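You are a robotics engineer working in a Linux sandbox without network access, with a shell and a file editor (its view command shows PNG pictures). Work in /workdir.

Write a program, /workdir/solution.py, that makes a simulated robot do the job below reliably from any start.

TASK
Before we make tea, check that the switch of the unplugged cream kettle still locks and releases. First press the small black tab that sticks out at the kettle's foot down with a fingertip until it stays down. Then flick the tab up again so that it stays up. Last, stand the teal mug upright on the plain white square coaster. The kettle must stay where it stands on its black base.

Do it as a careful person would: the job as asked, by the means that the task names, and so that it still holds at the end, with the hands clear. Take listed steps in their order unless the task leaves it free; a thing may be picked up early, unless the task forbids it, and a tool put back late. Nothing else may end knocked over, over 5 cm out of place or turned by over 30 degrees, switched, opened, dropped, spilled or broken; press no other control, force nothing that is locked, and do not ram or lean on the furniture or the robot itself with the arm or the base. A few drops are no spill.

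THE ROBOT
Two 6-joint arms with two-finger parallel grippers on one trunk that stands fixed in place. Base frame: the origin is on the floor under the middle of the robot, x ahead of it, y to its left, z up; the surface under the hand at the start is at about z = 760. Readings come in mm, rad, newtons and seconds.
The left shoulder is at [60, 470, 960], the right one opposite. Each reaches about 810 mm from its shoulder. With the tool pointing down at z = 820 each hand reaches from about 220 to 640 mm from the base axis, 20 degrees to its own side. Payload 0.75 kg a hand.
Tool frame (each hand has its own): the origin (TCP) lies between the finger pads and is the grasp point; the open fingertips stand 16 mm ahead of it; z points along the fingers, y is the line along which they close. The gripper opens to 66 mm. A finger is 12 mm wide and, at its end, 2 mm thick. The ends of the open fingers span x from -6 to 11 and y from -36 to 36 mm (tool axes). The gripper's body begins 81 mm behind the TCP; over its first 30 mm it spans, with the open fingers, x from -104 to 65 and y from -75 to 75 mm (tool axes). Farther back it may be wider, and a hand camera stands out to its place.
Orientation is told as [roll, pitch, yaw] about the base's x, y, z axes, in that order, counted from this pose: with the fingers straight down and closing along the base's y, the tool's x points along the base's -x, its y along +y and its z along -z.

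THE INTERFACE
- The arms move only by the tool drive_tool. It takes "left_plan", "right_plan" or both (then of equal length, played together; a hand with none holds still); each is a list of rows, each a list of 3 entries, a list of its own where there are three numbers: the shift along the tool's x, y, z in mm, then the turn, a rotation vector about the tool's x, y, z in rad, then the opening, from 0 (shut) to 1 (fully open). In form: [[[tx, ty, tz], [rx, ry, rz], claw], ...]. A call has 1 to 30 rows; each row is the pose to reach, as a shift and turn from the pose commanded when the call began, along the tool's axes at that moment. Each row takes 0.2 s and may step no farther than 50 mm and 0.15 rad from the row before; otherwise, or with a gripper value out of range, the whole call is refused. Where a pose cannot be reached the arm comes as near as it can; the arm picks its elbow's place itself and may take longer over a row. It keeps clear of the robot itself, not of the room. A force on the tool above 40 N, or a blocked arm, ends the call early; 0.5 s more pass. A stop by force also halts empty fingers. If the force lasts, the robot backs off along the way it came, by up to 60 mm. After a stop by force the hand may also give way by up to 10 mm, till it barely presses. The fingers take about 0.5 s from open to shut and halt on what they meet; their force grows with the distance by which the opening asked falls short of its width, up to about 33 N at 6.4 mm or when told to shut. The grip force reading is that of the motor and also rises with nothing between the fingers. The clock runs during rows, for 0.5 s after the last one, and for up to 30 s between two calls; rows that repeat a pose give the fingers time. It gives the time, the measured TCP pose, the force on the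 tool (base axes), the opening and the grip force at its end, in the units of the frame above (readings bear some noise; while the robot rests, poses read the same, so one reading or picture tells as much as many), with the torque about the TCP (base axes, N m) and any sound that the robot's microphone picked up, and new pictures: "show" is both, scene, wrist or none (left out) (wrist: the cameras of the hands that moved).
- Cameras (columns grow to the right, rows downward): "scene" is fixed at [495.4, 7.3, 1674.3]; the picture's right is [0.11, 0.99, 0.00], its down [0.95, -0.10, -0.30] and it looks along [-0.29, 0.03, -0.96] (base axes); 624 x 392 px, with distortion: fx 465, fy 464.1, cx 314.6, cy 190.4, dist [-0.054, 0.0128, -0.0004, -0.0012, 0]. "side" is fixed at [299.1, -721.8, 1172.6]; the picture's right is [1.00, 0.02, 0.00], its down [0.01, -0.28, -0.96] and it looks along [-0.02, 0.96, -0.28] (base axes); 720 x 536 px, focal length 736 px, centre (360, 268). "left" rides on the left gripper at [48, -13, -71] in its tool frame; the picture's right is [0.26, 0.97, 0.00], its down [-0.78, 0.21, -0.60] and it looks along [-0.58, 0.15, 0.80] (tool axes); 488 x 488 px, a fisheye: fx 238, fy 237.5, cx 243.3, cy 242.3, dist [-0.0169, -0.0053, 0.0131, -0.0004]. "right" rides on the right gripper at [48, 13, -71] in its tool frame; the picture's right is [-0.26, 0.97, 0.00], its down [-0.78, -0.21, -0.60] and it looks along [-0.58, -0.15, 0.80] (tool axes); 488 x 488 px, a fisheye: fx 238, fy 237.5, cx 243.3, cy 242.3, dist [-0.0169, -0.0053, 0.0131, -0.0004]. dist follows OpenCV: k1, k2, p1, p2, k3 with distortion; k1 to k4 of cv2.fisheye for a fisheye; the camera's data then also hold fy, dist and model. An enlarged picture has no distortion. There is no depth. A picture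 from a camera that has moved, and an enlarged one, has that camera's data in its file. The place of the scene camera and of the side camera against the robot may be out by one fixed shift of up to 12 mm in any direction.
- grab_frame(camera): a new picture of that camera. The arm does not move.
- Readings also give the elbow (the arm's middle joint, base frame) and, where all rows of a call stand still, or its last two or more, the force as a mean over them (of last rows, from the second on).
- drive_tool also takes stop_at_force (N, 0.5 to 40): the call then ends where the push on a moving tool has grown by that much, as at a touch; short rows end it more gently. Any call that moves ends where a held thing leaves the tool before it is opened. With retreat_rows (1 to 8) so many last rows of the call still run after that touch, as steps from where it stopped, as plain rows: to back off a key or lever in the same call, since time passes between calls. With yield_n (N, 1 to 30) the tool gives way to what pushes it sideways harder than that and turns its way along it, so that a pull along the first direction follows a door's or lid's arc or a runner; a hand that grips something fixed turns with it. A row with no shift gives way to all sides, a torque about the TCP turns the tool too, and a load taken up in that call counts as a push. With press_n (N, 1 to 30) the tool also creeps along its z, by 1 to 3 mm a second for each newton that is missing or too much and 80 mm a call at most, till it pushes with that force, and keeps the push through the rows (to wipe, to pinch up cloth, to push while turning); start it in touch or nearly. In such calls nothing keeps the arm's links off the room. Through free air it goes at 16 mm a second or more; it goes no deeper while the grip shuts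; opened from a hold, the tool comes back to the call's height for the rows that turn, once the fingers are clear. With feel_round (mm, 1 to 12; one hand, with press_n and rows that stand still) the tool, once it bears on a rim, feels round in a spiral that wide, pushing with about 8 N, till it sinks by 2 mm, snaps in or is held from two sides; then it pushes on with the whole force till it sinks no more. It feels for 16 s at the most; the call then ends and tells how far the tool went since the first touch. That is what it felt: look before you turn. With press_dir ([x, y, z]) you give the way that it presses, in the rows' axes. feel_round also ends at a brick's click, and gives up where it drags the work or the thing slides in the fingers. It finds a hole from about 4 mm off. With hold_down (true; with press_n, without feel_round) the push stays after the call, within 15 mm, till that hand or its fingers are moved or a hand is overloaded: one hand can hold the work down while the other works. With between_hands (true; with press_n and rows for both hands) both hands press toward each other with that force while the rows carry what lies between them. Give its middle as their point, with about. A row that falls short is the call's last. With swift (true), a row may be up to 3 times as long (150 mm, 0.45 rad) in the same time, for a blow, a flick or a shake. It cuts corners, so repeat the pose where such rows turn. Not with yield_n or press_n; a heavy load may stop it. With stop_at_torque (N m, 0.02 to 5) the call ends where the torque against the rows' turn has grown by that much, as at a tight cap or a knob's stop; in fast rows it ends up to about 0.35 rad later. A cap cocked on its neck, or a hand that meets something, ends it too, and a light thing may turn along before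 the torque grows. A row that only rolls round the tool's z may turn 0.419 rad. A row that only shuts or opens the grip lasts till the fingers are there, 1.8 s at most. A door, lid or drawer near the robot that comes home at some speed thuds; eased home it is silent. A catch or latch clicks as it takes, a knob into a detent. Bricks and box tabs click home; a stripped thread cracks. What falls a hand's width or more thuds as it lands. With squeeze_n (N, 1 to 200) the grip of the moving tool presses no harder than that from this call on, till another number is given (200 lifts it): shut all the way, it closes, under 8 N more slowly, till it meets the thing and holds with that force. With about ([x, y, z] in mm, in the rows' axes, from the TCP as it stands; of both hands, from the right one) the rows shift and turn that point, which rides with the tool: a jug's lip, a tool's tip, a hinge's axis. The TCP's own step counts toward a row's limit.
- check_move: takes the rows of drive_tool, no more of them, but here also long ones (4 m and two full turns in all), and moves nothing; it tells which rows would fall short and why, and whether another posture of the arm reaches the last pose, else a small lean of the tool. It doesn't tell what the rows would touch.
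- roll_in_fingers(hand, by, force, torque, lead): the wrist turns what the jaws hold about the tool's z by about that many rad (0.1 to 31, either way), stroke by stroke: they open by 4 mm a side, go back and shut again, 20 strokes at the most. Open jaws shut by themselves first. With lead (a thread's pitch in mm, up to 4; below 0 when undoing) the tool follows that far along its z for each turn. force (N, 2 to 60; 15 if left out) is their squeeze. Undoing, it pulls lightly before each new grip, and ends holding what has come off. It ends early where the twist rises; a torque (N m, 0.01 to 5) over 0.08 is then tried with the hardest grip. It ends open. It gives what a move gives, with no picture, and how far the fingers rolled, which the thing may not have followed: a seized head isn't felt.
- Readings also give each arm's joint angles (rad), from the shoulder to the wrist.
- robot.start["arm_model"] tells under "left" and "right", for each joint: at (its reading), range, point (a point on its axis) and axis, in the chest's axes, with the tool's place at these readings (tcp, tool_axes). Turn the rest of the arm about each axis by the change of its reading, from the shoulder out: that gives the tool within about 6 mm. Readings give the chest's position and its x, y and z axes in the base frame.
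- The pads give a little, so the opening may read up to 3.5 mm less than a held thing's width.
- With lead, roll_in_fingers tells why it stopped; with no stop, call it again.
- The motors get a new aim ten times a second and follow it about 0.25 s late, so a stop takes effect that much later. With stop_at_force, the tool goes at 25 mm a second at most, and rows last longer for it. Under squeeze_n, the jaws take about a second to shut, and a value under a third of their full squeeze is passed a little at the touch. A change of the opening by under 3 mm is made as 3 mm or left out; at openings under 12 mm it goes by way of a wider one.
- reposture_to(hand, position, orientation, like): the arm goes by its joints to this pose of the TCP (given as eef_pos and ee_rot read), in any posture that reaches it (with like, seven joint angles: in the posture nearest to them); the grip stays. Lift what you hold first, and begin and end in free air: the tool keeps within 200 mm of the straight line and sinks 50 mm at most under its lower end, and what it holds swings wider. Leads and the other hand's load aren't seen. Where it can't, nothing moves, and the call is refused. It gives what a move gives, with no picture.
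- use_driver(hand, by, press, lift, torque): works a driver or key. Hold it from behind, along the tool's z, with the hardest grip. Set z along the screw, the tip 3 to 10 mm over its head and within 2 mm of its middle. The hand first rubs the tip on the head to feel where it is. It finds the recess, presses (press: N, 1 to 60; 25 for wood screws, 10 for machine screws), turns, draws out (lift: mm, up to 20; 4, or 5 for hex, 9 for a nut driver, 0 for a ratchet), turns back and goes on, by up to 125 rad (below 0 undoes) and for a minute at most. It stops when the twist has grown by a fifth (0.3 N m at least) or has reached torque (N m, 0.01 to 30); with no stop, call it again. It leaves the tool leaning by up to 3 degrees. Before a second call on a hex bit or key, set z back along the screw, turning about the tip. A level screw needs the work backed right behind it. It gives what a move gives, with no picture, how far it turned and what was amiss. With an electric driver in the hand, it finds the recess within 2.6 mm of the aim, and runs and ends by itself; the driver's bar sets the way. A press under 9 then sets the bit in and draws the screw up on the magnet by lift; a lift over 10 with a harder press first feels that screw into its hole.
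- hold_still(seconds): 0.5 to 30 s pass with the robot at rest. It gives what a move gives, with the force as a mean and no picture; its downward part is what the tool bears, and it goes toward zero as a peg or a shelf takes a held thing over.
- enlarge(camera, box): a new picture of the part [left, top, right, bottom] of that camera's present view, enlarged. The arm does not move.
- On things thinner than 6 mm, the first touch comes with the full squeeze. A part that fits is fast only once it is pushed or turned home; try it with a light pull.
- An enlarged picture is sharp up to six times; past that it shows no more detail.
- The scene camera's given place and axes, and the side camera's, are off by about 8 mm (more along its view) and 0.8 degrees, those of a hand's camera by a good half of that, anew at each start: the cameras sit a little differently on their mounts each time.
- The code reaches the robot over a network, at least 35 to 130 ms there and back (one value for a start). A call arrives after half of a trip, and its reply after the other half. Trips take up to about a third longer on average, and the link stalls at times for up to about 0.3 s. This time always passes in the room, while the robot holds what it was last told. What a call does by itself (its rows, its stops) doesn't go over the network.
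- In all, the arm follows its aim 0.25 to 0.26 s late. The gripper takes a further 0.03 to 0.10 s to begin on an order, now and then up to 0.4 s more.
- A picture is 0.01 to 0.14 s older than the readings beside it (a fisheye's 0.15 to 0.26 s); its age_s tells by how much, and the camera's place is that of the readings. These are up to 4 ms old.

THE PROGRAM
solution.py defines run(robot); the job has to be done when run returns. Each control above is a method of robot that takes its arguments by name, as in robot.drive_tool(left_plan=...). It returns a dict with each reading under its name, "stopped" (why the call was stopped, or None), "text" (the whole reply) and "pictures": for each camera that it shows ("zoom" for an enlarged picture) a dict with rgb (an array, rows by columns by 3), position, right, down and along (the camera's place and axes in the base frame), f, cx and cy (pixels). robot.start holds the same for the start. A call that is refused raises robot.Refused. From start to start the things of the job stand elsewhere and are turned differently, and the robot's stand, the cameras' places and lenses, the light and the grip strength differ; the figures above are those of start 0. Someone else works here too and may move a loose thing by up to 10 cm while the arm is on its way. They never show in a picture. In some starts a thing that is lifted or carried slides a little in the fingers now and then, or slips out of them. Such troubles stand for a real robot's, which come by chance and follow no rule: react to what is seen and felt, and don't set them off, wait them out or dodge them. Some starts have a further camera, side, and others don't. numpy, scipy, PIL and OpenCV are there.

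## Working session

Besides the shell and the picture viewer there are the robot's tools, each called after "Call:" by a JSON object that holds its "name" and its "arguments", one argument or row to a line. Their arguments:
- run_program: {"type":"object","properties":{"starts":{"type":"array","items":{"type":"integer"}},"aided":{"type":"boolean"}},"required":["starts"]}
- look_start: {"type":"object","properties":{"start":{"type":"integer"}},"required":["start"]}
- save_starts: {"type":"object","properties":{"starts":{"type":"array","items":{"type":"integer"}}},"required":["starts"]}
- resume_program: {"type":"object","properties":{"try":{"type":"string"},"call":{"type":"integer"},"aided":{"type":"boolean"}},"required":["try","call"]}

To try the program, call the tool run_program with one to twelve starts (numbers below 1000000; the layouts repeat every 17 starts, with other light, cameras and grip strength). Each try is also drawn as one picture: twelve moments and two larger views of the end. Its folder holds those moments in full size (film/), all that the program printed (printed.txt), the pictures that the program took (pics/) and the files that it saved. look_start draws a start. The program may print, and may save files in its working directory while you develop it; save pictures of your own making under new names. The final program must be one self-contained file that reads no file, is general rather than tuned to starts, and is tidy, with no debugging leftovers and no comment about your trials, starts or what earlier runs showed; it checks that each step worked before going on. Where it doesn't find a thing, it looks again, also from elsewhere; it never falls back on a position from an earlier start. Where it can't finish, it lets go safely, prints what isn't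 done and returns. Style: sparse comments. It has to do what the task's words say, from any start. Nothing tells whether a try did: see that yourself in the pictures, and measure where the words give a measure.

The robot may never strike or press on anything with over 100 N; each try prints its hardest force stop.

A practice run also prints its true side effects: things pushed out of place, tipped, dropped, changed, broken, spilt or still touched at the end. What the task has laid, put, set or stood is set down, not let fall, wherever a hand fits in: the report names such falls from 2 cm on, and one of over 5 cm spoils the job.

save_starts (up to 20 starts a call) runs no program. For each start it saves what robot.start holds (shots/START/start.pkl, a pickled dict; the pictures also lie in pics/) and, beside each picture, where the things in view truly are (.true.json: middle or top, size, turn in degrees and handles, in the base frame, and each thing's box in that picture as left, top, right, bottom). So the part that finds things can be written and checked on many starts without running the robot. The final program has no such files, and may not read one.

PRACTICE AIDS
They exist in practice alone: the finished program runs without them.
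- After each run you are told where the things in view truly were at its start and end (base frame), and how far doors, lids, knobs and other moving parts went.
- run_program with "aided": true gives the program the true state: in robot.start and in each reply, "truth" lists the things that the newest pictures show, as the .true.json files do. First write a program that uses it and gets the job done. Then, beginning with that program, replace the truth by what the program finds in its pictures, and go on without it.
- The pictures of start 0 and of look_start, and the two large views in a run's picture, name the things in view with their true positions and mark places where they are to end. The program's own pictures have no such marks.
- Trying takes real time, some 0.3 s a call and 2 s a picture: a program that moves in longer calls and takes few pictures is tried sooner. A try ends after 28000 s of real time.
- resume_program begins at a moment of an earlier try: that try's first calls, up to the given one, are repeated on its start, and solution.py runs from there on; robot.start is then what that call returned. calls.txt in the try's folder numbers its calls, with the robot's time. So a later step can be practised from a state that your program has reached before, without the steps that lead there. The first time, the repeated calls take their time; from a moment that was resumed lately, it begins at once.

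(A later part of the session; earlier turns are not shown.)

Call:
{"name": "run_program", "arguments": {
  "starts": [304,321,338,295,312,296,313,307,308,311,302,297],
  "aided": false
}}

```text
start 304: the program ran to its end; ended at 150 s after 102 calls; force stops 0; side effects: none; picture: runs/020_start304/film.png
truly, at the start (base frame, mm): kettle switch middle [397.0, 169.0, 798.0], turned to 0.0 degrees (shut 0.0, open 14.0); mug middle [477.0, -94.0, 807.0], turned 162.0 degrees; blank coaster middle [270.0, -14.0, 762.0], turned 151.0 degrees; kettle lid middle [353.0, 270.0, 975.0], turned to -0.0 degrees (shut 0.0, open 82.0); kettle middle [381.0, 267.0, 874.0], turned -5.0 degrees; kettle base middle [350.0, 270.0, 771.0], turned -5.0 degrees; gift tag middle [530.0, 30.0, 761.0], turned -88.0 degrees; gift tag middle [530.0, 100.0, 761.0], turned -86.0 degrees; kettle cord middle [344.0, 423.0, 769.0]; embosser plate middle [655.0, -170.0, 796.0], slid to 0.0 (shut 0.0, open 185.0); tape dispenser middle [520.0, -380.0, 796.0], turned -90.0 degrees; kettle plug middle [390.0, 470.0, 774.0], turned -90.0 degrees; gift tag middle [645.0, 100.0, 761.0], turned -85.0 degrees
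truly, at the end (base frame, mm): kettle switch middle [397.0, 169.0, 798.0], turned to 0.0 degrees (shut 0.0, open 14.0); mug middle [257.0, -16.0, 811.0], turned -165.0 degrees; blank coaster middle [271.0, -13.0, 762.0], turned 151.0 degrees; kettle lid middle [354.0, 270.0, 975.0], turned to -0.0 degrees (shut 0.0, open 82.0); kettle middle [381.0, 267.0, 874.0], turned -5.0 degrees; kettle plug middle [390.0, 470.0, 774.0], turned -90.0 degrees; kettle cord middle [344.0, 423.0, 769.0]; seal press lever middle [637.0, 530.0, 912.0], turned to -0.0 degrees (shut 0.0, open 38.0); kettle base middle [350.0, 270.0, 771.0], turned -5.0 degrees; tape dispenser middle [520.0, -380.0, 796.0], turned -90.0 degrees; foil press power switch middle [605.0, -413.0, 796.0], slid to 0.0 (shut 0.0, open 12.0); hole punch lever middle [637.0, 680.0, 883.0], turned to -0.0 degrees (shut 0.0, open 32.0)
truly, parts that move: kettle switch turns from 0 (shut) to 14 (open) degrees: 0 at the start, 0 to 14 on the way, 0 at the end; kettle lid turns from 0 (shut) to 82 (open) degrees: -0 at the start, -0 to -0 on the way, -0 at the end; embosser plate slides from 0 (shut) to 185 (open) mm: 0 at the start, 0 to 0 on the way, 0 at the end; seal press lever turns from 0 (shut) to 38 (open) degrees: -0 at the start, -0 to -0 on the way, -0 at the end; hole punch lever turns from 0 (shut) to 32 (open) degrees: -0 at the start, -0 to -0 on the way, -0 at the end; foil press power switch slides from 0 (shut) to 12 (open) mm: 0 at the start, 0 to 0 on the way, 0 at the end; embosser roller turns from 0 (shut) to 360 (open) degrees: 0 at the start, 0 to 0 on the way, 0 at the end; embosser crank turns from 0 (shut) to 800 (open) degrees: 0 at the start, 0 to 0 on the way, 0 at the end
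102 done

start 321: the program ran to its end; ended at 152 s after 106 calls; force stops 0; side effects: none; picture: runs/020_start321/film.png
truly, at the start (base frame, mm): kettle switch middle [397.0, 169.0, 798.0], turned to 0.0 degrees (shut 0.0, open 14.0); mug middle [477.0, -94.0, 807.0], turned 162.0 degrees; blank coaster middle [270.0, -14.0, 762.0], turned 151.0 degrees; kettle lid middle [353.0, 270.0, 975.0], turned to -0.0 degrees (shut 0.0, open 82.0); kettle middle [381.0, 267.0, 874.0], turned -5.0 degrees; kettle base middle [350.0, 270.0, 771.0], turned -5.0 degrees; kettle cord middle [344.0, 423.0, 769.0]; gift tag middle [530.0, 100.0, 761.0], turned -86.0 degrees; kettle plug middle [390.0, 470.0, 774.0], turned -90.0 degrees; gift tag middle [530.0, 30.0, 761.0], turned -88.0 degrees; gift tag middle [645.0, 100.0, 761.0], turned -85.0 degrees; blank card middle [700.0, 215.0, 761.0], turned -89.0 degrees; seal press lever middle [637.0, 530.0, 912.0], turned to -0.0 degrees (shut 0.0, open 38.0); blank card middle [700.0, 330.0, 761.0], turned -89.0 degrees
truly, at the end (base frame, mm): kettle switch middle [397.0, 169.0, 798.0], turned to 0.0 degrees (shut 0.0, open 14.0); mug middle [253.0, -14.0, 811.0], turned -179.0 degrees; blank coaster middle [271.0, -14.0, 762.0], turned 151.0 degrees; kettle lid middle [353.0, 270.0, 975.0], turned to -0.0 degrees (shut 0.0, open 82.0); kettle middle [381.0, 267.0, 874.0], turned -5.0 degrees; kettle plug middle [390.0, 470.0, 774.0], turned -90.0 degrees; kettle cord middle [344.0, 423.0, 769.0]; seal press lever middle [637.0, 530.0, 912.0], turned to -0.0 degrees (shut 0.0, open 38.0); kettle base middle [350.0, 270.0, 771.0], turned -5.0 degrees; tape dispenser middle [520.0, -380.0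, 796.0], turned -90.0 degrees; hole punch lever middle [637.0, 680.0, 883.0], turned to -0.0 degrees (shut 0.0, open 32.0)
truly, parts that move: kettle switch turns from 0 (shut) to 14 (open) degrees: 0 at the start, 0 to 14 on the way, 0 at the end; kettle lid turns from 0 (shut) to 82 (open) degrees: -0 at the start, -0 to -0 on the way, -0 at the end; seal press lever turns from 0 (shut) to 38 (open) degrees: -0 at the start, -0 to -0 on the way, -0 at the end; hole punch lever turns from 0 (shut) to 32 (open) degrees: -0 at the start, -0 to -0 on the way, -0 at the end; embosser plate slides from 0 (shut) to 185 (open) mm: 0 at the start, 0 to 0 on the way, 0 at the end; embosser roller turns from 0 (shut) to 360 (open) degrees: 0 at the start, 0 to 0 on the way, 0 at the end; embosser crank turns from 0 (shut) to 800 (open) degrees: 0 at the start, 0 to 0 on the way, 0 at the end; foil press power switch slides from 0 (shut) to 12 (open) mm: 0 at the start, 0 to 0 on the way, 0 at the end
106 done

start 338: the program ran to its end; ended at 168 s after 129 calls; force stops 0; side effects: none; picture: runs/020_start338/film.png
truly, at the start (base frame, mm): kettle switch middle [397.0, 169.0, 798.0], turned to 0.0 degrees (shut 0.0, open 14.0); mug middle [477.0, -94.0, 807.0], turned 162.0 degrees; blank coaster middle [270.0, -14.0, 762.0], turned 151.0 degrees; kettle lid middle [353.0, 270.0, 975.0], turned to -0.0 degrees (shut 0.0, open 82.0); kettle middle [381.0, 267.0, 874.0], turned -5.0 degrees; kettle base middle [350.0, 270.0, 771.0], turned -5.0 degrees; gift tag middle [530.0, 100.0, 761.0], turned -86.0 degrees; gift tag middle [530.0, 30.0, 761.0], turned -88.0 degrees; gift tag middle [645.0, 100.0, 761.0], turned -85.0 degrees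; tape dispenser middle [520.0, -380.0, 796.0], turned -90.0 degrees; embosser plate middle [655.0, -170.0, 796.0], slid to 0.0 (shut 0.0, open 185.0); blank card middle [700.0, 215.0, 761.0], turned -89.0 degrees; blank card middle [700.0, 330.0, 761.0], turned -89.0 degrees; seal press lever middle [637.0, 530.0, 912.0], turned to -0.0 degrees (shut 0.0, open 38.0)
truly, at the end (base frame, mm): kettle switch middle [397.0, 169.0, 798.0], turned to 0.0 degrees (shut 0.0, open 14.0); mug middle [255.0, -15.0, 811.0], turned -170.0 degrees; blank coaster middle [270.0, -14.0, 762.0], turned 151.0 degrees; kettle lid middle [354.0, 270.0, 975.0], turned to -0.0 degrees (shut 0.0, open 82.0); kettle middle [381.0, 267.0, 874.0], turned -5.0 degrees; kettle plug middle [390.0, 470.0, 774.0], turned -90.0 degrees; kettle cord middle [344.0, 423.0, 769.0]; seal press lever middle [637.0, 530.0, 912.0], turned to -0.0 degrees (shut 0.0, open 38.0); kettle base middle [350.0, 270.0, 771.0], turned -5.0 degrees; tape dispenser middle [520.0, -380.0, 796.0], turned -90.0 degrees; hole punch lever middle [637.0, 680.0, 883.0], turned to -0.0 degrees (shut 0.0, open 32.0)
truly, parts that move: kettle switch turns from 0 (shut) to 14 (open) degrees: 0 at the start, 0 to 14 on the way, 0 at the end; kettle lid turns from 0 (shut) to 82 (open) degrees: -0 at the start, -0 to -0 on the way, -0 at the end; embosser plate slides from 0 (shut) to 185 (open) mm: 0 at the start, 0 to 0 on the way, 0 at the end; seal press lever turns from 0 (shut) to 38 (open) degrees: -0 at the start, -0 to -0 on the way, -0 at the end; hole punch lever turns from 0 (shut) to 32 (open) degrees: -0 at the start, -0 to -0 on the way, -0 at the end; embosser roller turns from 0 (shut) to 360 (open) degrees: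 0 at the start, 0 to 0 on the way, 0 at the end; embosser crank turns from 0 (shut) to 800 (open) degrees: 0 at the start, 0 to 0 on the way, 0 at the end; foil press power switch slides from 0 (shut) to 12 (open) mm: 0 at the start, 0 to 0 on the way, 0 at the end
129 done

start 295: the program ran to its end; ended at 186 s after 135 calls; force stops 0; side effects: none; picture: runs/020_start295/film.png
truly, at the start (base frame, mm): kettle switch middle [397.0, 169.0, 798.0], turned to 0.0 degrees (shut 0.0, open 14.0); mug middle [406.0, 58.0, 807.0], turned -1.0 degrees; blank coaster middle [256.0, 40.0, 762.0], turned 72.0 degrees; kettle lid middle [353.0, 270.0, 975.0], turned to -0.0 degrees (shut 0.0, open 82.0); kettle middle [381.0, 267.0, 874.0], turned -5.0 degrees; kettle base middle [350.0, 270.0, 771.0], turned -5.0 degrees; kettle cord middle [344.0, 423.0, 769.0]; gift tag middle [530.0, 30.0, 761.0], turned -88.0 degrees; kettle plug middle [390.0, 470.0, 774.0], turned -90.0 degrees; gift tag middle [530.0, 100.0, 761.0], turned -86.0 degrees; embosser plate middle [655.0, -170.0, 796.0], slid to 0.0 (shut 0.0, open 185.0); seal press lever middle [637.0, 530.0, 912.0], turned to -0.0 degrees (shut 0.0, open 38.0); tape dispenser middle [520.0, -380.0, 796.0], turned -90.0 degrees; gift tag middle [645.0, 100.0, 761.0], turned -85.0 degrees
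truly, at the end (base frame, mm): kettle switch middle [397.0, 169.0, 798.0], turned to 0.0 degrees (shut 0.0, open 14.0); mug middle [275.0, 43.0, 811.0], turned 0.0 degrees; blank coaster middle [256.0, 40.0, 762.0], turned 72.0 degrees; kettle lid middle [354.0, 270.0, 975.0], turned to -0.0 degrees (shut 0.0, open 82.0); kettle middle [381.0, 267.0, 874.0], turned -5.0 degrees; kettle plug middle [390.0, 470.0, 774.0], turned -90.0 degrees; kettle cord middle [344.0, 423.0, 769.0]; seal press lever middle [637.0, 530.0, 912.0], turned to -0.0 degrees (shut 0.0, open 38.0); kettle base middle [350.0, 270.0, 771.0], turned -5.0 degrees; tape dispenser middle [520.0, -380.0, 796.0], turned -90.0 degrees; foil press power switch middle [605.0, -413.0, 796.0], slid to 0.0 (shut 0.0, open 12.0); hole punch lever middle [637.0, 680.0, 883.0], turned to -0.0 degrees (shut 0.0, open 32.0)
truly, parts that move: kettle switch turns from 0 (shut) to 14 (open) degrees: 0 at the start, 0 to 14 on the way, 0 at the end; kettle lid turns from 0 (shut) to 82 (open) degrees: -0 at the start, -0 to -0 on the way, -0 at the end; embosser plate slides from 0 (shut) to 185 (open) mm: 0 at the start, 0 to 0 on the way, 0 at the end; seal press lever turns from 0 (shut) to 38 (open) degrees: -0 at the start, -0 to -0 on the way, -0 at the end; hole punch lever turns from 0 (shut) to 32 (open) degrees: -0 at the start, -0 to -0 on the way, -0 at the end; foil press power switch slides from 0 (shut) to 12 (open) mm: 0 at the start, 0 to 0 on the way, 0 at the end; embosser roller turns from 0 (shut) to 360 (open) degrees: 0 at the start, 0 to 0 on the way, 0 at the end
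15 the hand's camera does not make out the mug
135 done

start 312: the program ran to its end; ended at 174 s after 135 calls; force stops 0; side effects: none; picture: runs/020_start312/film.png
truly, at the start (base frame, mm): kettle switch middle [397.0, 169.0, 798.0], turned to 0.0 degrees (shut 0.0, open 14.0); mug middle [406.0, 58.0, 807.0], turned -1.0 degrees; blank coaster middle [256.0, 40.0, 762.0], turned 72.0 degrees; kettle lid middle [354.0, 270.0, 975.0], turned to -0.0 degrees (shut 0.0, open 82.0); kettle middle [381.0, 267.0, 874.0], turned -5.0 degrees; kettle cord middle [345.0, 423.0, 769.0]; kettle base middle [350.0, 270.0, 771.0], turned -5.0 degrees; kettle plug middle [390.0, 470.0, 774.0], turned -90.0 degrees; seal press lever middle [637.0, 530.0, 912.0], turned to -0.0 degrees (shut 0.0, open 38.0); gift tag middle [530.0, 30.0, 761.0], turned -88.0 degrees; gift tag middle [530.0, 100.0, 761.0], turned -86.0 degrees; seal press ram middle [665.0, 530.0, 797.0], slid to -0.0 (shut 0.0, open 16.0); seal press middle [650.0, 530.0, 797.0], turned -90.0 degrees; blank card middle [700.0, 330.0, 761.0], turned -89.0 degrees; hole punch lever middle [638.0, 680.0, 883.0], turned to -0.0 degrees (shut 0.0, open 32.0); blank card middle [700.0, 215.0, 761.0], turned -89.0 degrees
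truly, at the end (base frame, mm): kettle switch middle [397.0, 169.0, 798.0], turned to 0.0 degrees (shut 0.0, open 14.0); mug middle [274.0, 47.0, 811.0], turned 13.0 degrees; blank coaster middle [256.0, 40.0, 762.0], turned 72.0 degrees; kettle lid middle [354.0, 270.0, 975.0], turned to -0.0 degrees (shut 0.0, open 82.0); kettle middle [381.0, 267.0, 874.0], turned -5.0 degrees; kettle cord middle [345.0, 423.0, 769.0]; kettle plug middle [390.0, 470.0, 774.0], turned -90.0 degrees; seal press lever middle [637.0, 530.0, 912.0], turned to -0.0 degrees (shut 0.0, open 38.0); tape dispenser middle [520.0, -380.0, 796.0], turned -90.0 degrees; kettle base middle [350.0, 270.0, 771.0], turned -5.0 degrees; foil press power switch middle [605.0, -413.0, 796.0], slid to 0.0 (shut 0.0, open 12.0); hole punch lever middle [638.0, 680.0, 883.0], turned to -0.0 degrees (shut 0.0, open 32.0)
truly, parts that move: kettle switch turns from 0 (shut) to 14 (open) degrees: 0 at the start, 0 to 14 on the way, 0 at the end; kettle lid turns from 0 (shut) to 82 (open) degrees: -0 at the start, -0 to -0 on the way, -0 at the end; seal press lever turns from 0 (shut) to 38 (open) degrees: -0 at the start, -0 to -0 on the way, -0 at the end; seal press ram slides from 0 (shut) to 16 (open) mm: -0 at the start, -0 to -0 on the way, -0 at the end; hole punch lever turns from 0 (shut) to 32 (open) degrees: -0 at the start, -0 to -0 on the way, -0 at the end; foil press power switch slides from 0 (shut) to 12 (open) mm: 0 at the start, 0 to 0 on the way, 0 at the end; embosser plate slides from 0 (shut) to 185 (open) mm: 0 at the start, 0 to 0 on the way, 0 at the end; embosser roller turns from 0 (shut) to 360 (open) degrees: 0 at the start, 0 to 0 on the way, 0 at the end
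135 done

start 296: the program ran to its end; ended at 177 s after 132 calls; force stops 0; side effects: none; picture: runs/020_start296/film.png
truly, at the start (base frame, mm): kettle switch middle [447.0, 119.0, 798.0], turned to 0.0 degrees (shut 0.0, open 14.0); mug middle [390.0, -164.0, 807.0], turned -13.0 degrees; blank coaster middle [460.0, 37.0, 762.0], turned -8.0 degrees; kettle lid middle [404.0, 220.0, 975.0], turned to -0.0 degrees (shut 0.0, open 82.0); kettle middle [431.0, 217.0, 874.0], turned -5.0 degrees; kettle base middle [400.0, 220.0, 771.0], turned -5.0 degrees; kettle cord middle [395.0, 373.0, 769.0]; kettle plug middle [440.0, 420.0, 774.0], turned -90.0 degrees; gift tag middle [580.0, 50.0, 761.0], turned -86.0 degrees; gift tag middle [580.0, -20.0, 761.0], turned -88.0 degrees
truly, at the end (base frame, mm): kettle switch middle [447.0, 119.0, 798.0], turned to 0.0 degrees (shut 0.0, open 14.0); mug middle [483.0, 37.0, 811.0], turned 3.0 degrees; blank coaster middle [460.0, 37.0, 762.0], turned -8.0 degrees; kettle lid middle [404.0, 220.0, 975.0], turned to -0.0 degrees (shut 0.0, open 82.0); kettle plug middle [440.0, 420.0, 774.0], turned -90.0 degrees; kettle cord middle [395.0, 373.0, 769.0]; kettle middle [431.0, 217.0, 874.0], turned -5.0 degrees; tape dispenser middle [570.0, -430.0, 796.0], turned -90.0 degrees; seal press lever middle [687.0, 480.0, 912.0], turned to -0.0 degrees (shut 0.0, open 38.0); kettle base middle [400.0, 220.0, 771.0], turned -5.0 degrees; foil press power switch middle [655.0, -463.0, 796.0], slid to 0.0 (shut 0.0, open 12.0)
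truly, parts that move: kettle switch turns from 0 (shut) to 14 (open) degrees: 0 at the start, 0 to 14 on the way, 0 at the end; kettle lid turns from 0 (shut) to 82 (open) degrees: -0 at the start, -0 to -0 on the way, -0 at the end; seal press lever turns from 0 (shut) to 38 (open) degrees: -0 at the start, -0 to -0 on the way, -0 at the end; foil press power switch slides from 0 (shut) to 12 (open) mm: 0 at the start, 0 to 0 on the way, 0 at the end; embosser plate slides from 0 (shut) to 185 (open) mm: 0 at the start, 0 to 0 on the way, 0 at the end
132 done

start 313: the program ran to its end; ended at 134 s after 97 calls; force stops 0; side effects: none; picture: runs/020_start313/film.png
truly, at the start (base frame, mm): kettle switch middle [447.0, 119.0, 798.0], turned to 0.0 degrees (shut 0.0, open 14.0); mug middle [390.0, -164.0, 807.0], turned -13.0 degrees; blank coaster middle [460.0, 37.0, 762.0], turned -8.0 degrees; kettle lid middle [403.0, 220.0, 975.0], turned to -0.0 degrees (shut 0.0, open 82.0); kettle middle [431.0, 217.0, 874.0], turned -5.0 degrees; kettle base middle [400.0, 220.0, 771.0], turned -5.0 degrees; kettle cord middle [394.0, 373.0, 769.0]; gift tag middle [580.0, -20.0, 761.0], turned -88.0 degrees; kettle plug middle [440.0, 420.0, 774.0], turned -90.0 degrees; gift tag middle [580.0, 50.0, 761.0], turned -86.0 degrees
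truly, at the end (base frame, mm): kettle switch middle [447.0, 119.0, 798.0], turned to 0.0 degrees (shut 0.0, open 14.0); mug middle [480.0, 32.0, 811.0], turned -20.0 degrees; blank coaster middle [460.0, 37.0, 762.0], turned -8.0 degrees; kettle lid middle [404.0, 220.0, 975.0], turned to -0.0 degrees (shut 0.0, open 82.0); kettle plug middle [440.0, 420.0, 774.0], turned -90.0 degrees; kettle cord middle [394.0, 373.0, 769.0]; kettle middle [431.0, 217.0, 874.0], turned -5.0 degrees; tape dispenser middle [570.0, -430.0, 796.0], turned -90.0 degrees; seal press lever middle [687.0, 480.0, 912.0], turned to -0.0 degrees (shut 0.0, open 38.0); kettle base middle [400.0, 220.0, 771.0], turned -5.0 degrees
truly, parts that move: kettle switch turns from 0 (shut) to 14 (open) degrees: 0 at the start, 0 to 14 on the way, 0 at the end; kettle lid turns from 0 (shut) to 82 (open) degrees: -0 at the start, -0 to -0 on the way, -0 at the end; seal press lever turns from 0 (shut) to 38 (open) degrees: -0 at the start, -0 to -0 on the way, -0 at the end; embosser plate slides from 0 (shut) to 185 (open) mm: 0 at the start, 0 to 0 on the way, 0 at the end
97 done

start 307: the program ran to its end; ended at 132 s after 97 calls; force stops 0; side effects: none; picture: runs/020_start307/film.png
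truly, at the start (base frame, mm): kettle switch middle [447.0, 119.0, 798.0], turned to 0.0 degrees (shut 0.0, open 14.0); mug middle [474.0, -110.0, 807.0], turned -73.0 degrees; blank coaster middle [305.0, -26.0, 762.0], turned -160.0 degrees; kettle lid middle [404.0, 220.0, 975.0], turned to -0.0 degrees (shut 0.0, open 82.0); kettle middle [431.0, 217.0, 874.0], turned -5.0 degrees; kettle base middle [400.0, 220.0, 771.0], turned -5.0 degrees; kettle cord middle [395.0, 373.0, 769.0]; gift tag middle [580.0, 50.0, 761.0], turned -86.0 degrees; kettle plug middle [440.0, 420.0, 774.0], turned -90.0 degrees; gift tag middle [580.0, -20.0, 761.0], turned -88.0 degrees
truly, at the end (base frame, mm): kettle switch middle [447.0, 119.0, 798.0], turned to 0.0 degrees (shut 0.0, open 14.0); mug middle [317.0, -40.0, 811.0], turned -57.0 degrees; blank coaster middle [305.0, -26.0, 762.0], turned -160.0 degrees; kettle lid middle [404.0, 220.0, 975.0], turned to -0.0 degrees (shut 0.0, open 82.0); kettle plug middle [440.0, 420.0, 774.0], turned -90.0 degrees; kettle cord middle [395.0, 373.0, 769.0]; kettle middle [431.0, 217.0, 874.0], turned -5.0 degrees; tape dispenser middle [570.0, -430.0, 796.0], turned -90.0 degrees; seal press lever middle [687.0, 480.0, 912.0], turned to -0.0 degrees (shut 0.0, open 38.0); kettle base middle [400.0, 220.0, 771.0], turned -5.0 degrees
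truly, parts that move: kettle switch turns from 0 (shut) to 14 (open) degrees: 0 at the start, 0 to 14 on the way, 0 at the end; kettle lid turns from 0 (shut) to 82 (open) degrees: -0 at the start, -0 to -0 on the way, -0 at the end; seal press lever turns from 0 (shut) to 38 (open) degrees: -0 at the start, -0 to -0 on the way, -0 at the end; embosser plate slides from 0 (shut) to 185 (open) mm: 0 at the start, 0 to 0 on the way, 0 at the end; embosser roller turns from 0 (shut) to 360 (open) degrees: 0 at the start, 0 to 0 on the way, 0 at the end
97 done

start 308: the program ran to its end; ended at 138 s after 98 calls; force stops 0; side effects: none; picture: runs/020_start308/film.png
truly, at the start (base frame, mm): kettle switch middle [447.0, 169.0, 798.0], turned to 0.0 degrees (shut 0.0, open 14.0); mug middle [504.0, -96.0, 807.0], turned -17.0 degrees; blank coaster middle [338.0, -41.0, 762.0], turned -10.0 degrees; kettle lid middle [404.0, 270.0, 975.0], turned to -0.0 degrees (shut 0.0, open 82.0); kettle middle [431.0, 267.0, 874.0], turned -5.0 degrees; kettle base middle [400.0, 270.0, 771.0], turned -5.0 degrees; kettle cord middle [395.0, 423.0, 769.0]; gift tag middle [580.0, 100.0, 761.0], turned -86.0 degrees; kettle plug middle [440.0, 470.0, 774.0], turned -90.0 degrees; gift tag middle [580.0, 30.0, 761.0], turned -88.0 degrees; gift tag middle [695.0, 100.0, 761.0], turned -85.0 degrees
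truly, at the end (base frame, mm): kettle switch middle [447.0, 169.0, 798.0], turned to 0.0 degrees (shut 0.0, open 14.0); mug middle [358.0, -44.0, 811.0], turned -13.0 degrees; blank coaster middle [338.0, -41.0, 762.0], turned -10.0 degrees; kettle lid middle [404.0, 270.0, 975.0], turned to -0.0 degrees (shut 0.0, open 82.0); kettle middle [431.0, 267.0, 874.0], turned -5.0 degrees; kettle cord middle [395.0, 423.0, 769.0]; kettle plug middle [440.0, 470.0, 774.0], turned -90.0 degrees; kettle base middle [400.0, 270.0, 771.0], turned -5.0 degrees; tape dispenser middle [570.0, -380.0, 796.0], turned -90.0 degrees; seal press lever middle [687.0, 530.0, 912.0], turned to -0.0 degrees (shut 0.0, open 38.0); foil press power switch middle [655.0, -413.0, 796.0], slid to 0.0 (shut 0.0, open 12.0)
truly, parts that move: kettle switch turns from 0 (shut) to 14 (open) degrees: 0 at the start, 0 to 14 on the way, 0 at the end; kettle lid turns from 0 (shut) to 82 (open) degrees: -0 at the start, -0 to -0 on the way, -0 at the end; seal press lever turns from 0 (shut) to 38 (open) degrees: -0 at the start, -0 to -0 on the way, -0 at the end; foil press power switch slides from 0 (shut) to 12 (open) mm: 0 at the start, 0 to 0 on the way, 0 at the end; embosser plate slides from 0 (shut) to 185 (open) mm: 0 at the start, 0 to 0 on the way, 0 at the end; embosser crank turns from 0 (shut) to 800 (open) degrees: 0 at the start, 0 to 0 on the way, 0 at the end; embosser roller turns from 0 (shut) to 360 (open) degrees: 0 at the start, 0 to 0 on the way, 0 at the end
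98 done

start 311: the program ran to its end; ended at 148 s after 99 calls; force stops 0; side effects: none; picture: runs/020_start311/film.png
truly, at the start (base frame, mm): kettle switch middle [447.0, 119.0, 798.0], turned to 0.0 degrees (shut 0.0, open 14.0); mug middle [534.0, -156.0, 807.0], turned -130.0 degrees; blank coaster middle [426.0, -13.0, 762.0], turned 94.0 degrees; kettle lid middle [404.0, 220.0, 975.0], turned to -0.0 degrees (shut 0.0, open 82.0); kettle middle [431.0, 217.0, 874.0], turned -5.0 degrees; gift tag middle [580.0, -20.0, 761.0], turned -88.0 degrees; kettle base middle [400.0, 220.0, 771.0], turned -5.0 degrees; gift tag middle [580.0, 50.0, 761.0], turned -86.0 degrees; kettle cord middle [395.0, 373.0, 769.0]; embosser plate middle [705.0, -220.0, 796.0], slid to 0.0 (shut 0.0, open 185.0)
truly, at the end (base frame, mm): kettle switch middle [447.0, 119.0, 798.0], turned to 0.0 degrees (shut 0.0, open 14.0); mug middle [422.0, -28.0, 811.0], turned -105.0 degrees; blank coaster middle [426.0, -13.0, 762.0], turned 94.0 degrees; kettle lid middle [404.0, 220.0, 975.0], turned to -0.0 degrees (shut 0.0, open 82.0); kettle plug middle [440.0, 420.0, 774.0], turned -90.0 degrees; kettle cord middle [395.0, 373.0, 769.0]; kettle middle [431.0, 217.0, 874.0], turned -5.0 degrees; tape dispenser middle [570.0, -430.0, 796.0], turned -90.0 degrees; seal press lever middle [687.0, 480.0, 912.0], turned to -0.0 degrees (shut 0.0, open 38.0); kettle base middle [400.0, 220.0, 771.0], turned -5.0 degrees; foil press power switch middle [655.0, -463.0, 796.0], slid to 0.0 (shut 0.0, open 12.0)
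truly, parts that move: kettle switch turns from 0 (shut) to 14 (open) degrees: 0 at the start, 0 to 14 on the way, 0 at the end; kettle lid turns from 0 (shut) to 82 (open) degrees: -0 at the start, -0 to -0 on the way, -0 at the end; embosser plate slides from 0 (shut) to 185 (open) mm: 0 at the start, 0 to 0 on the way, 0 at the end; seal press lever turns from 0 (shut) to 38 (open) degrees: -0 at the start, -0 to -0 on the way, -0 at the end; foil press power switch slides from 0 (shut) to 12 (open) mm: 0 at the start, 0 to 0 on the way, 0 at the end; embosser roller turns from 0 (shut) to 360 (open) degrees: 0 at the start, 0 to 0 on the way, 0 at the end; embosser crank turns from 0 (shut) to 800 (open) degrees: 0 at the start, 0 to 0 on the way, 0 at the end
99 done

start 302: the program ran to its end; ended at 174 s after 145 calls; force stops 0; side effects: none; picture: runs/020_start302/film.png
truly, at the start (base frame, mm): kettle switch middle [447.0, 69.0, 798.0], turned to 0.0 degrees (shut 0.0, open 14.0); mug middle [457.0, -92.0, 807.0], turned -104.0 degrees; blank coaster middle [331.0, -184.0, 762.0], turned -51.0 degrees; kettle lid middle [404.0, 170.0, 975.0], turned to -0.0 degrees (shut 0.0, open 82.0); kettle middle [431.0, 167.0, 874.0], turned -5.0 degrees; kettle base middle [400.0, 170.0, 771.0], turned -5.0 degrees; kettle cord middle [395.0, 323.0, 769.0]; kettle plug middle [440.0, 370.0, 774.0], turned -90.0 degrees; gift tag middle [580.0, 0.0, 761.0], turned -86.0 degrees; gift tag middle [580.0, -70.0, 761.0], turned -88.0 degrees
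truly, at the end (base frame, mm): kettle switch middle [448.0, 69.0, 798.0], turned to 0.0 degrees (shut 0.0, open 14.0); mug middle [326.0, -200.0, 811.0], turned -114.0 degrees; blank coaster middle [331.0, -184.0, 762.0], turned -51.0 degrees; kettle lid middle [404.0, 170.0, 975.0], turned to -0.0 degrees (shut 0.0, open 82.0); kettle plug middle [440.0, 370.0, 774.0], turned -90.0 degrees; kettle cord middle [395.0, 323.0, 769.0]; kettle middle [432.0, 168.0, 874.0], turned -5.0 degrees; tape dispenser middle [570.0, -480.0, 796.0], turned -90.0 degrees; seal press lever middle [687.0, 430.0, 912.0], turned to -0.0 degrees (shut 0.0, open 38.0); hole punch lever middle [688.0, 580.0, 883.0], turned to -0.0 degrees (shut 0.0, open 32.0); kettle base middle [400.0, 170.0, 771.0], turned -5.0 degrees; foil press power switch middle [655.0, -513.0, 796.0], slid to 0.0 (shut 0.0, open 12.0)
truly, parts that move: kettle switch turns from 0 (shut) to 14 (open) degrees: 0 at the start, 0 to 14 on the way, 0 at the end; kettle lid turns from 0 (shut) to 82 (open) degrees: -0 at the start, -0 to -0 on the way, -0 at the end; seal press lever turns from 0 (shut) to 38 (open) degrees: -0 at the start, -0 to -0 on the way, -0 at the end; hole punch lever turns from 0 (shut) to 32 (open) degrees: -0 at the start, -0 to -0 on the way, -0 at the end; foil press power switch slides from 0 (shut) to 12 (open) mm: 0 at the start, 0 to 0 on the way, 0 at the end; embosser plate slides from 0 (shut) to 185 (open) mm: 0 at the start, 0 to 0 on the way, 0 at the end; embosser roller turns from 0 (shut) to 360 (open) degrees: 0 at the start, 0 to 0 on the way, 0 at the end; embosser crank turns from 0 (shut) to 800 (open) degrees: 0 at the start, 0 to 0 on the way, 0 at the end
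145 done

start 297: the program ran to its end; ended at 171 s after 144 calls; force stops 0; side effects: none; picture: runs/020_start297/film.png
truly, at the start (base frame, mm): kettle switch middle [397.0, 69.0, 798.0], turned to 0.0 degrees (shut 0.0, open 14.0); mug middle [377.0, -71.0, 807.0], turned -48.0 degrees; blank coaster middle [255.0, -12.0, 762.0], turned 6.0 degrees; kettle lid middle [353.0, 170.0, 975.0], turned to -0.0 degrees (shut 0.0, open 82.0); kettle middle [381.0, 167.0, 874.0], turned -5.0 degrees; kettle base middle [350.0, 170.0, 771.0], turned -5.0 degrees; kettle cord middle [344.0, 323.0, 769.0]; kettle plug middle [390.0, 370.0, 774.0], turned -90.0 degrees; seal press lever middle [637.0, 430.0, 912.0], turned to -0.0 degrees (shut 0.0, open 38.0); gift tag middle [530.0, 0.0, 761.0], turned -86.0 degrees; card table left drawer middle [458.0, 345.0, 654.0], slid to 0.0 (shut 0.0, open 360.0); blank card middle [700.0, 230.0, 761.0], turned -89.0 degrees; seal press ram middle [665.0, 430.0, 797.0], slid to -0.0 (shut 0.0, open 16.0); gift tag middle [530.0, -70.0, 761.0], turned -88.0 degrees; seal press middle [650.0, 430.0, 797.0], turned -90.0 degrees; blank card middle [700.0, 115.0, 761.0], turned -89.0 degrees
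truly, at the end (base frame, mm): kettle switch middle [398.0, 70.0, 798.0], turned to 0.0 degrees (shut 0.0, open 14.0); mug middle [271.0, -20.0, 811.0], turned -37.0 degrees; blank coaster middle [256.0, -11.0, 762.0], turned 6.0 degrees; kettle lid middle [354.0, 171.0, 975.0], turned to -0.0 degrees (shut 0.0, open 82.0); kettle plug middle [390.0, 370.0, 774.0], turned -90.0 degrees; kettle cord middle [344.0, 323.0, 769.0]; seal press lever middle [637.0, 430.0, 912.0], turned to -0.0 degrees (shut 0.0, open 38.0); tape dispenser middle [520.0, -480.0, 796.0], turned -90.0 degrees; kettle middle [382.0, 168.0, 874.0], turned -5.0 degrees; hole punch lever middle [637.0, 580.0, 883.0], turned to -0.0 degrees (shut 0.0, open 32.0); foil press power switch middle [605.0, -513.0, 796.0], slid to 0.0 (shut 0.0, open 12.0); kettle base middle [350.0, 170.0, 771.0], turned -5.0 degrees
truly, parts that move: kettle switch turns from 0 (shut) to 14 (open) degrees: 0 at the start, 0 to 14 on the way, 0 at the end; kettle lid turns from 0 (shut) to 82 (open) degrees: -0 at the start, -0 to -0 on the way, -0 at the end; seal press lever turns from 0 (shut) to 38 (open) degrees: -0 at the start, -0 to -0 on the way, -0 at the end; card table left drawer slides from 0 (shut) to 360 (open) mm: 0 at the start, 0 to 0 on the way, 0 at the end; seal press ram slides from 0 (shut) to 16 (open) mm: -0 at the start, -0 to -0 on the way, -0 at the end; hole punch lever turns from 0 (shut) to 32 (open) degrees: -0 at the start, -0 to -0 on the way, -0 at the end; foil press power switch slides from 0 (shut) to 12 (open) mm: 0 at the start, 0 to 0 on the way, 0 at the end; embosser plate slides from 0 (shut) to 185 (open) mm: 0 at the start, 0 to 0 on the way, 0 at the end
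144 done
```

```bash
cd /workdir && python dev/sum.py 020 | cut -c1-330
```

```text
020_start295 cal ['0.87', '0.97'] sw n20 min 0.86 mug n15 min 0.17 held min 0.52 depth (21, 20) ['[ 5.  54.9 46.4] -1', '[ 5.  44.7 68.3] -1']   ["15 PRINT the hand's camera does not make out the mug"]
020_start296 cal ['0.93', '0.95'] sw n22 min 0.78 mug n12 min 0.70 held min 0.77 depth (21, 3) ['[25.  75.8 67.6] -1', '[25.  77.8 81.5] -1']   []
020_start297 cal ['0.92', '1.0'] sw n27 min 0.70 mug n14 min 0.68 held min 0.60 depth (22, 16) ['[ 5.  51.4 39.3] -1', '[ 5.  39.8 65.5] -1']   []
020_start302 cal ['0.95', '0.97'] sw n23 min 0.80 mug n15 min 0.60 held min 0.48 depth (22, 6) ['[ 5.  45.4 31. ] -1', '[ 5.  36.2 44.7] -1']   []
020_start304 cal ['0.92', '1.0'] sw n21 min 0.77 mug n7 min 0.69 held min 0.52 depth (23, 23) ['[15.  12.1 37.5] -1']   []
020_start307 cal ['0.92', '0.97'] sw n21 min 0.79 mug n6 min 0.65 held min 0.57 depth (21, 20) ['[ 5.  41.1 59.5] -1']   []
020_start308 cal ['0.89', '0.98'] sw n22 min 0.83 mug n6 min 0.72 held min 0.68 depth (21, 20) ['[ 5.  69.  69.1] -1']   []
020_start311 cal ['0.96', '0.96'] sw n21 min 0.76 mug n6 min 0.67 held min 0.60 depth (20, 11) ['[15.  33.9 50.8] -1']   []
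020_start312 cal ['0.87', '0.87'] sw n22 min 0.83 mug n12 min 0.63 held min 0.58 depth (21, 17) ['[25.  58.4 44.7] -1', '[ 5.  44.7 68.9] -1']   []
020_start313 cal ['0.91', '0.84'] sw n23 min 0.82 mug n6 min 0.62 held min 0.67 depth (19, 19) ['[25.  76.8 68.6] -1']   []
020_start321 cal ['0.95', '0.87'] sw n21 min 0.77 mug n7 min 0.63 held min 0.49 depth (19, 18) ['[25.  12.1 23. ] -1']   []
020_start338 cal ['0.99', '0.85'] sw n20 min 0.78 mug n13 min 0.62 held min 0.50 depth (21, -2) ['[25.  12.1 23. ] -1', '[ 5.  19.1 38. ] -1']   []
```

```bash
cd /workdir && cat dev/build.sh && dev/build.sh a b c d e f g h && wc -l solution.py && awk 'length>118' solution.py; grep -nE 'open\(|pickle|truth' solution.py; python -m py_compile solution.py && echo ok; python -m pyflakes solution.py 2>&1 | head
```

```text
#!/bin/bash
# build.sh parts... : letters are src parts, anything else is a file
cd /workdir; : > solution.py
for p in "$@"; do if [ ${#p} = 1 ]; then cat src/${p}_*.py; else cat $p; fi >> solution.py; done
python -m py_compile solution.py
1292 solution.py
ok
python3.13: No module named pyflakes
```

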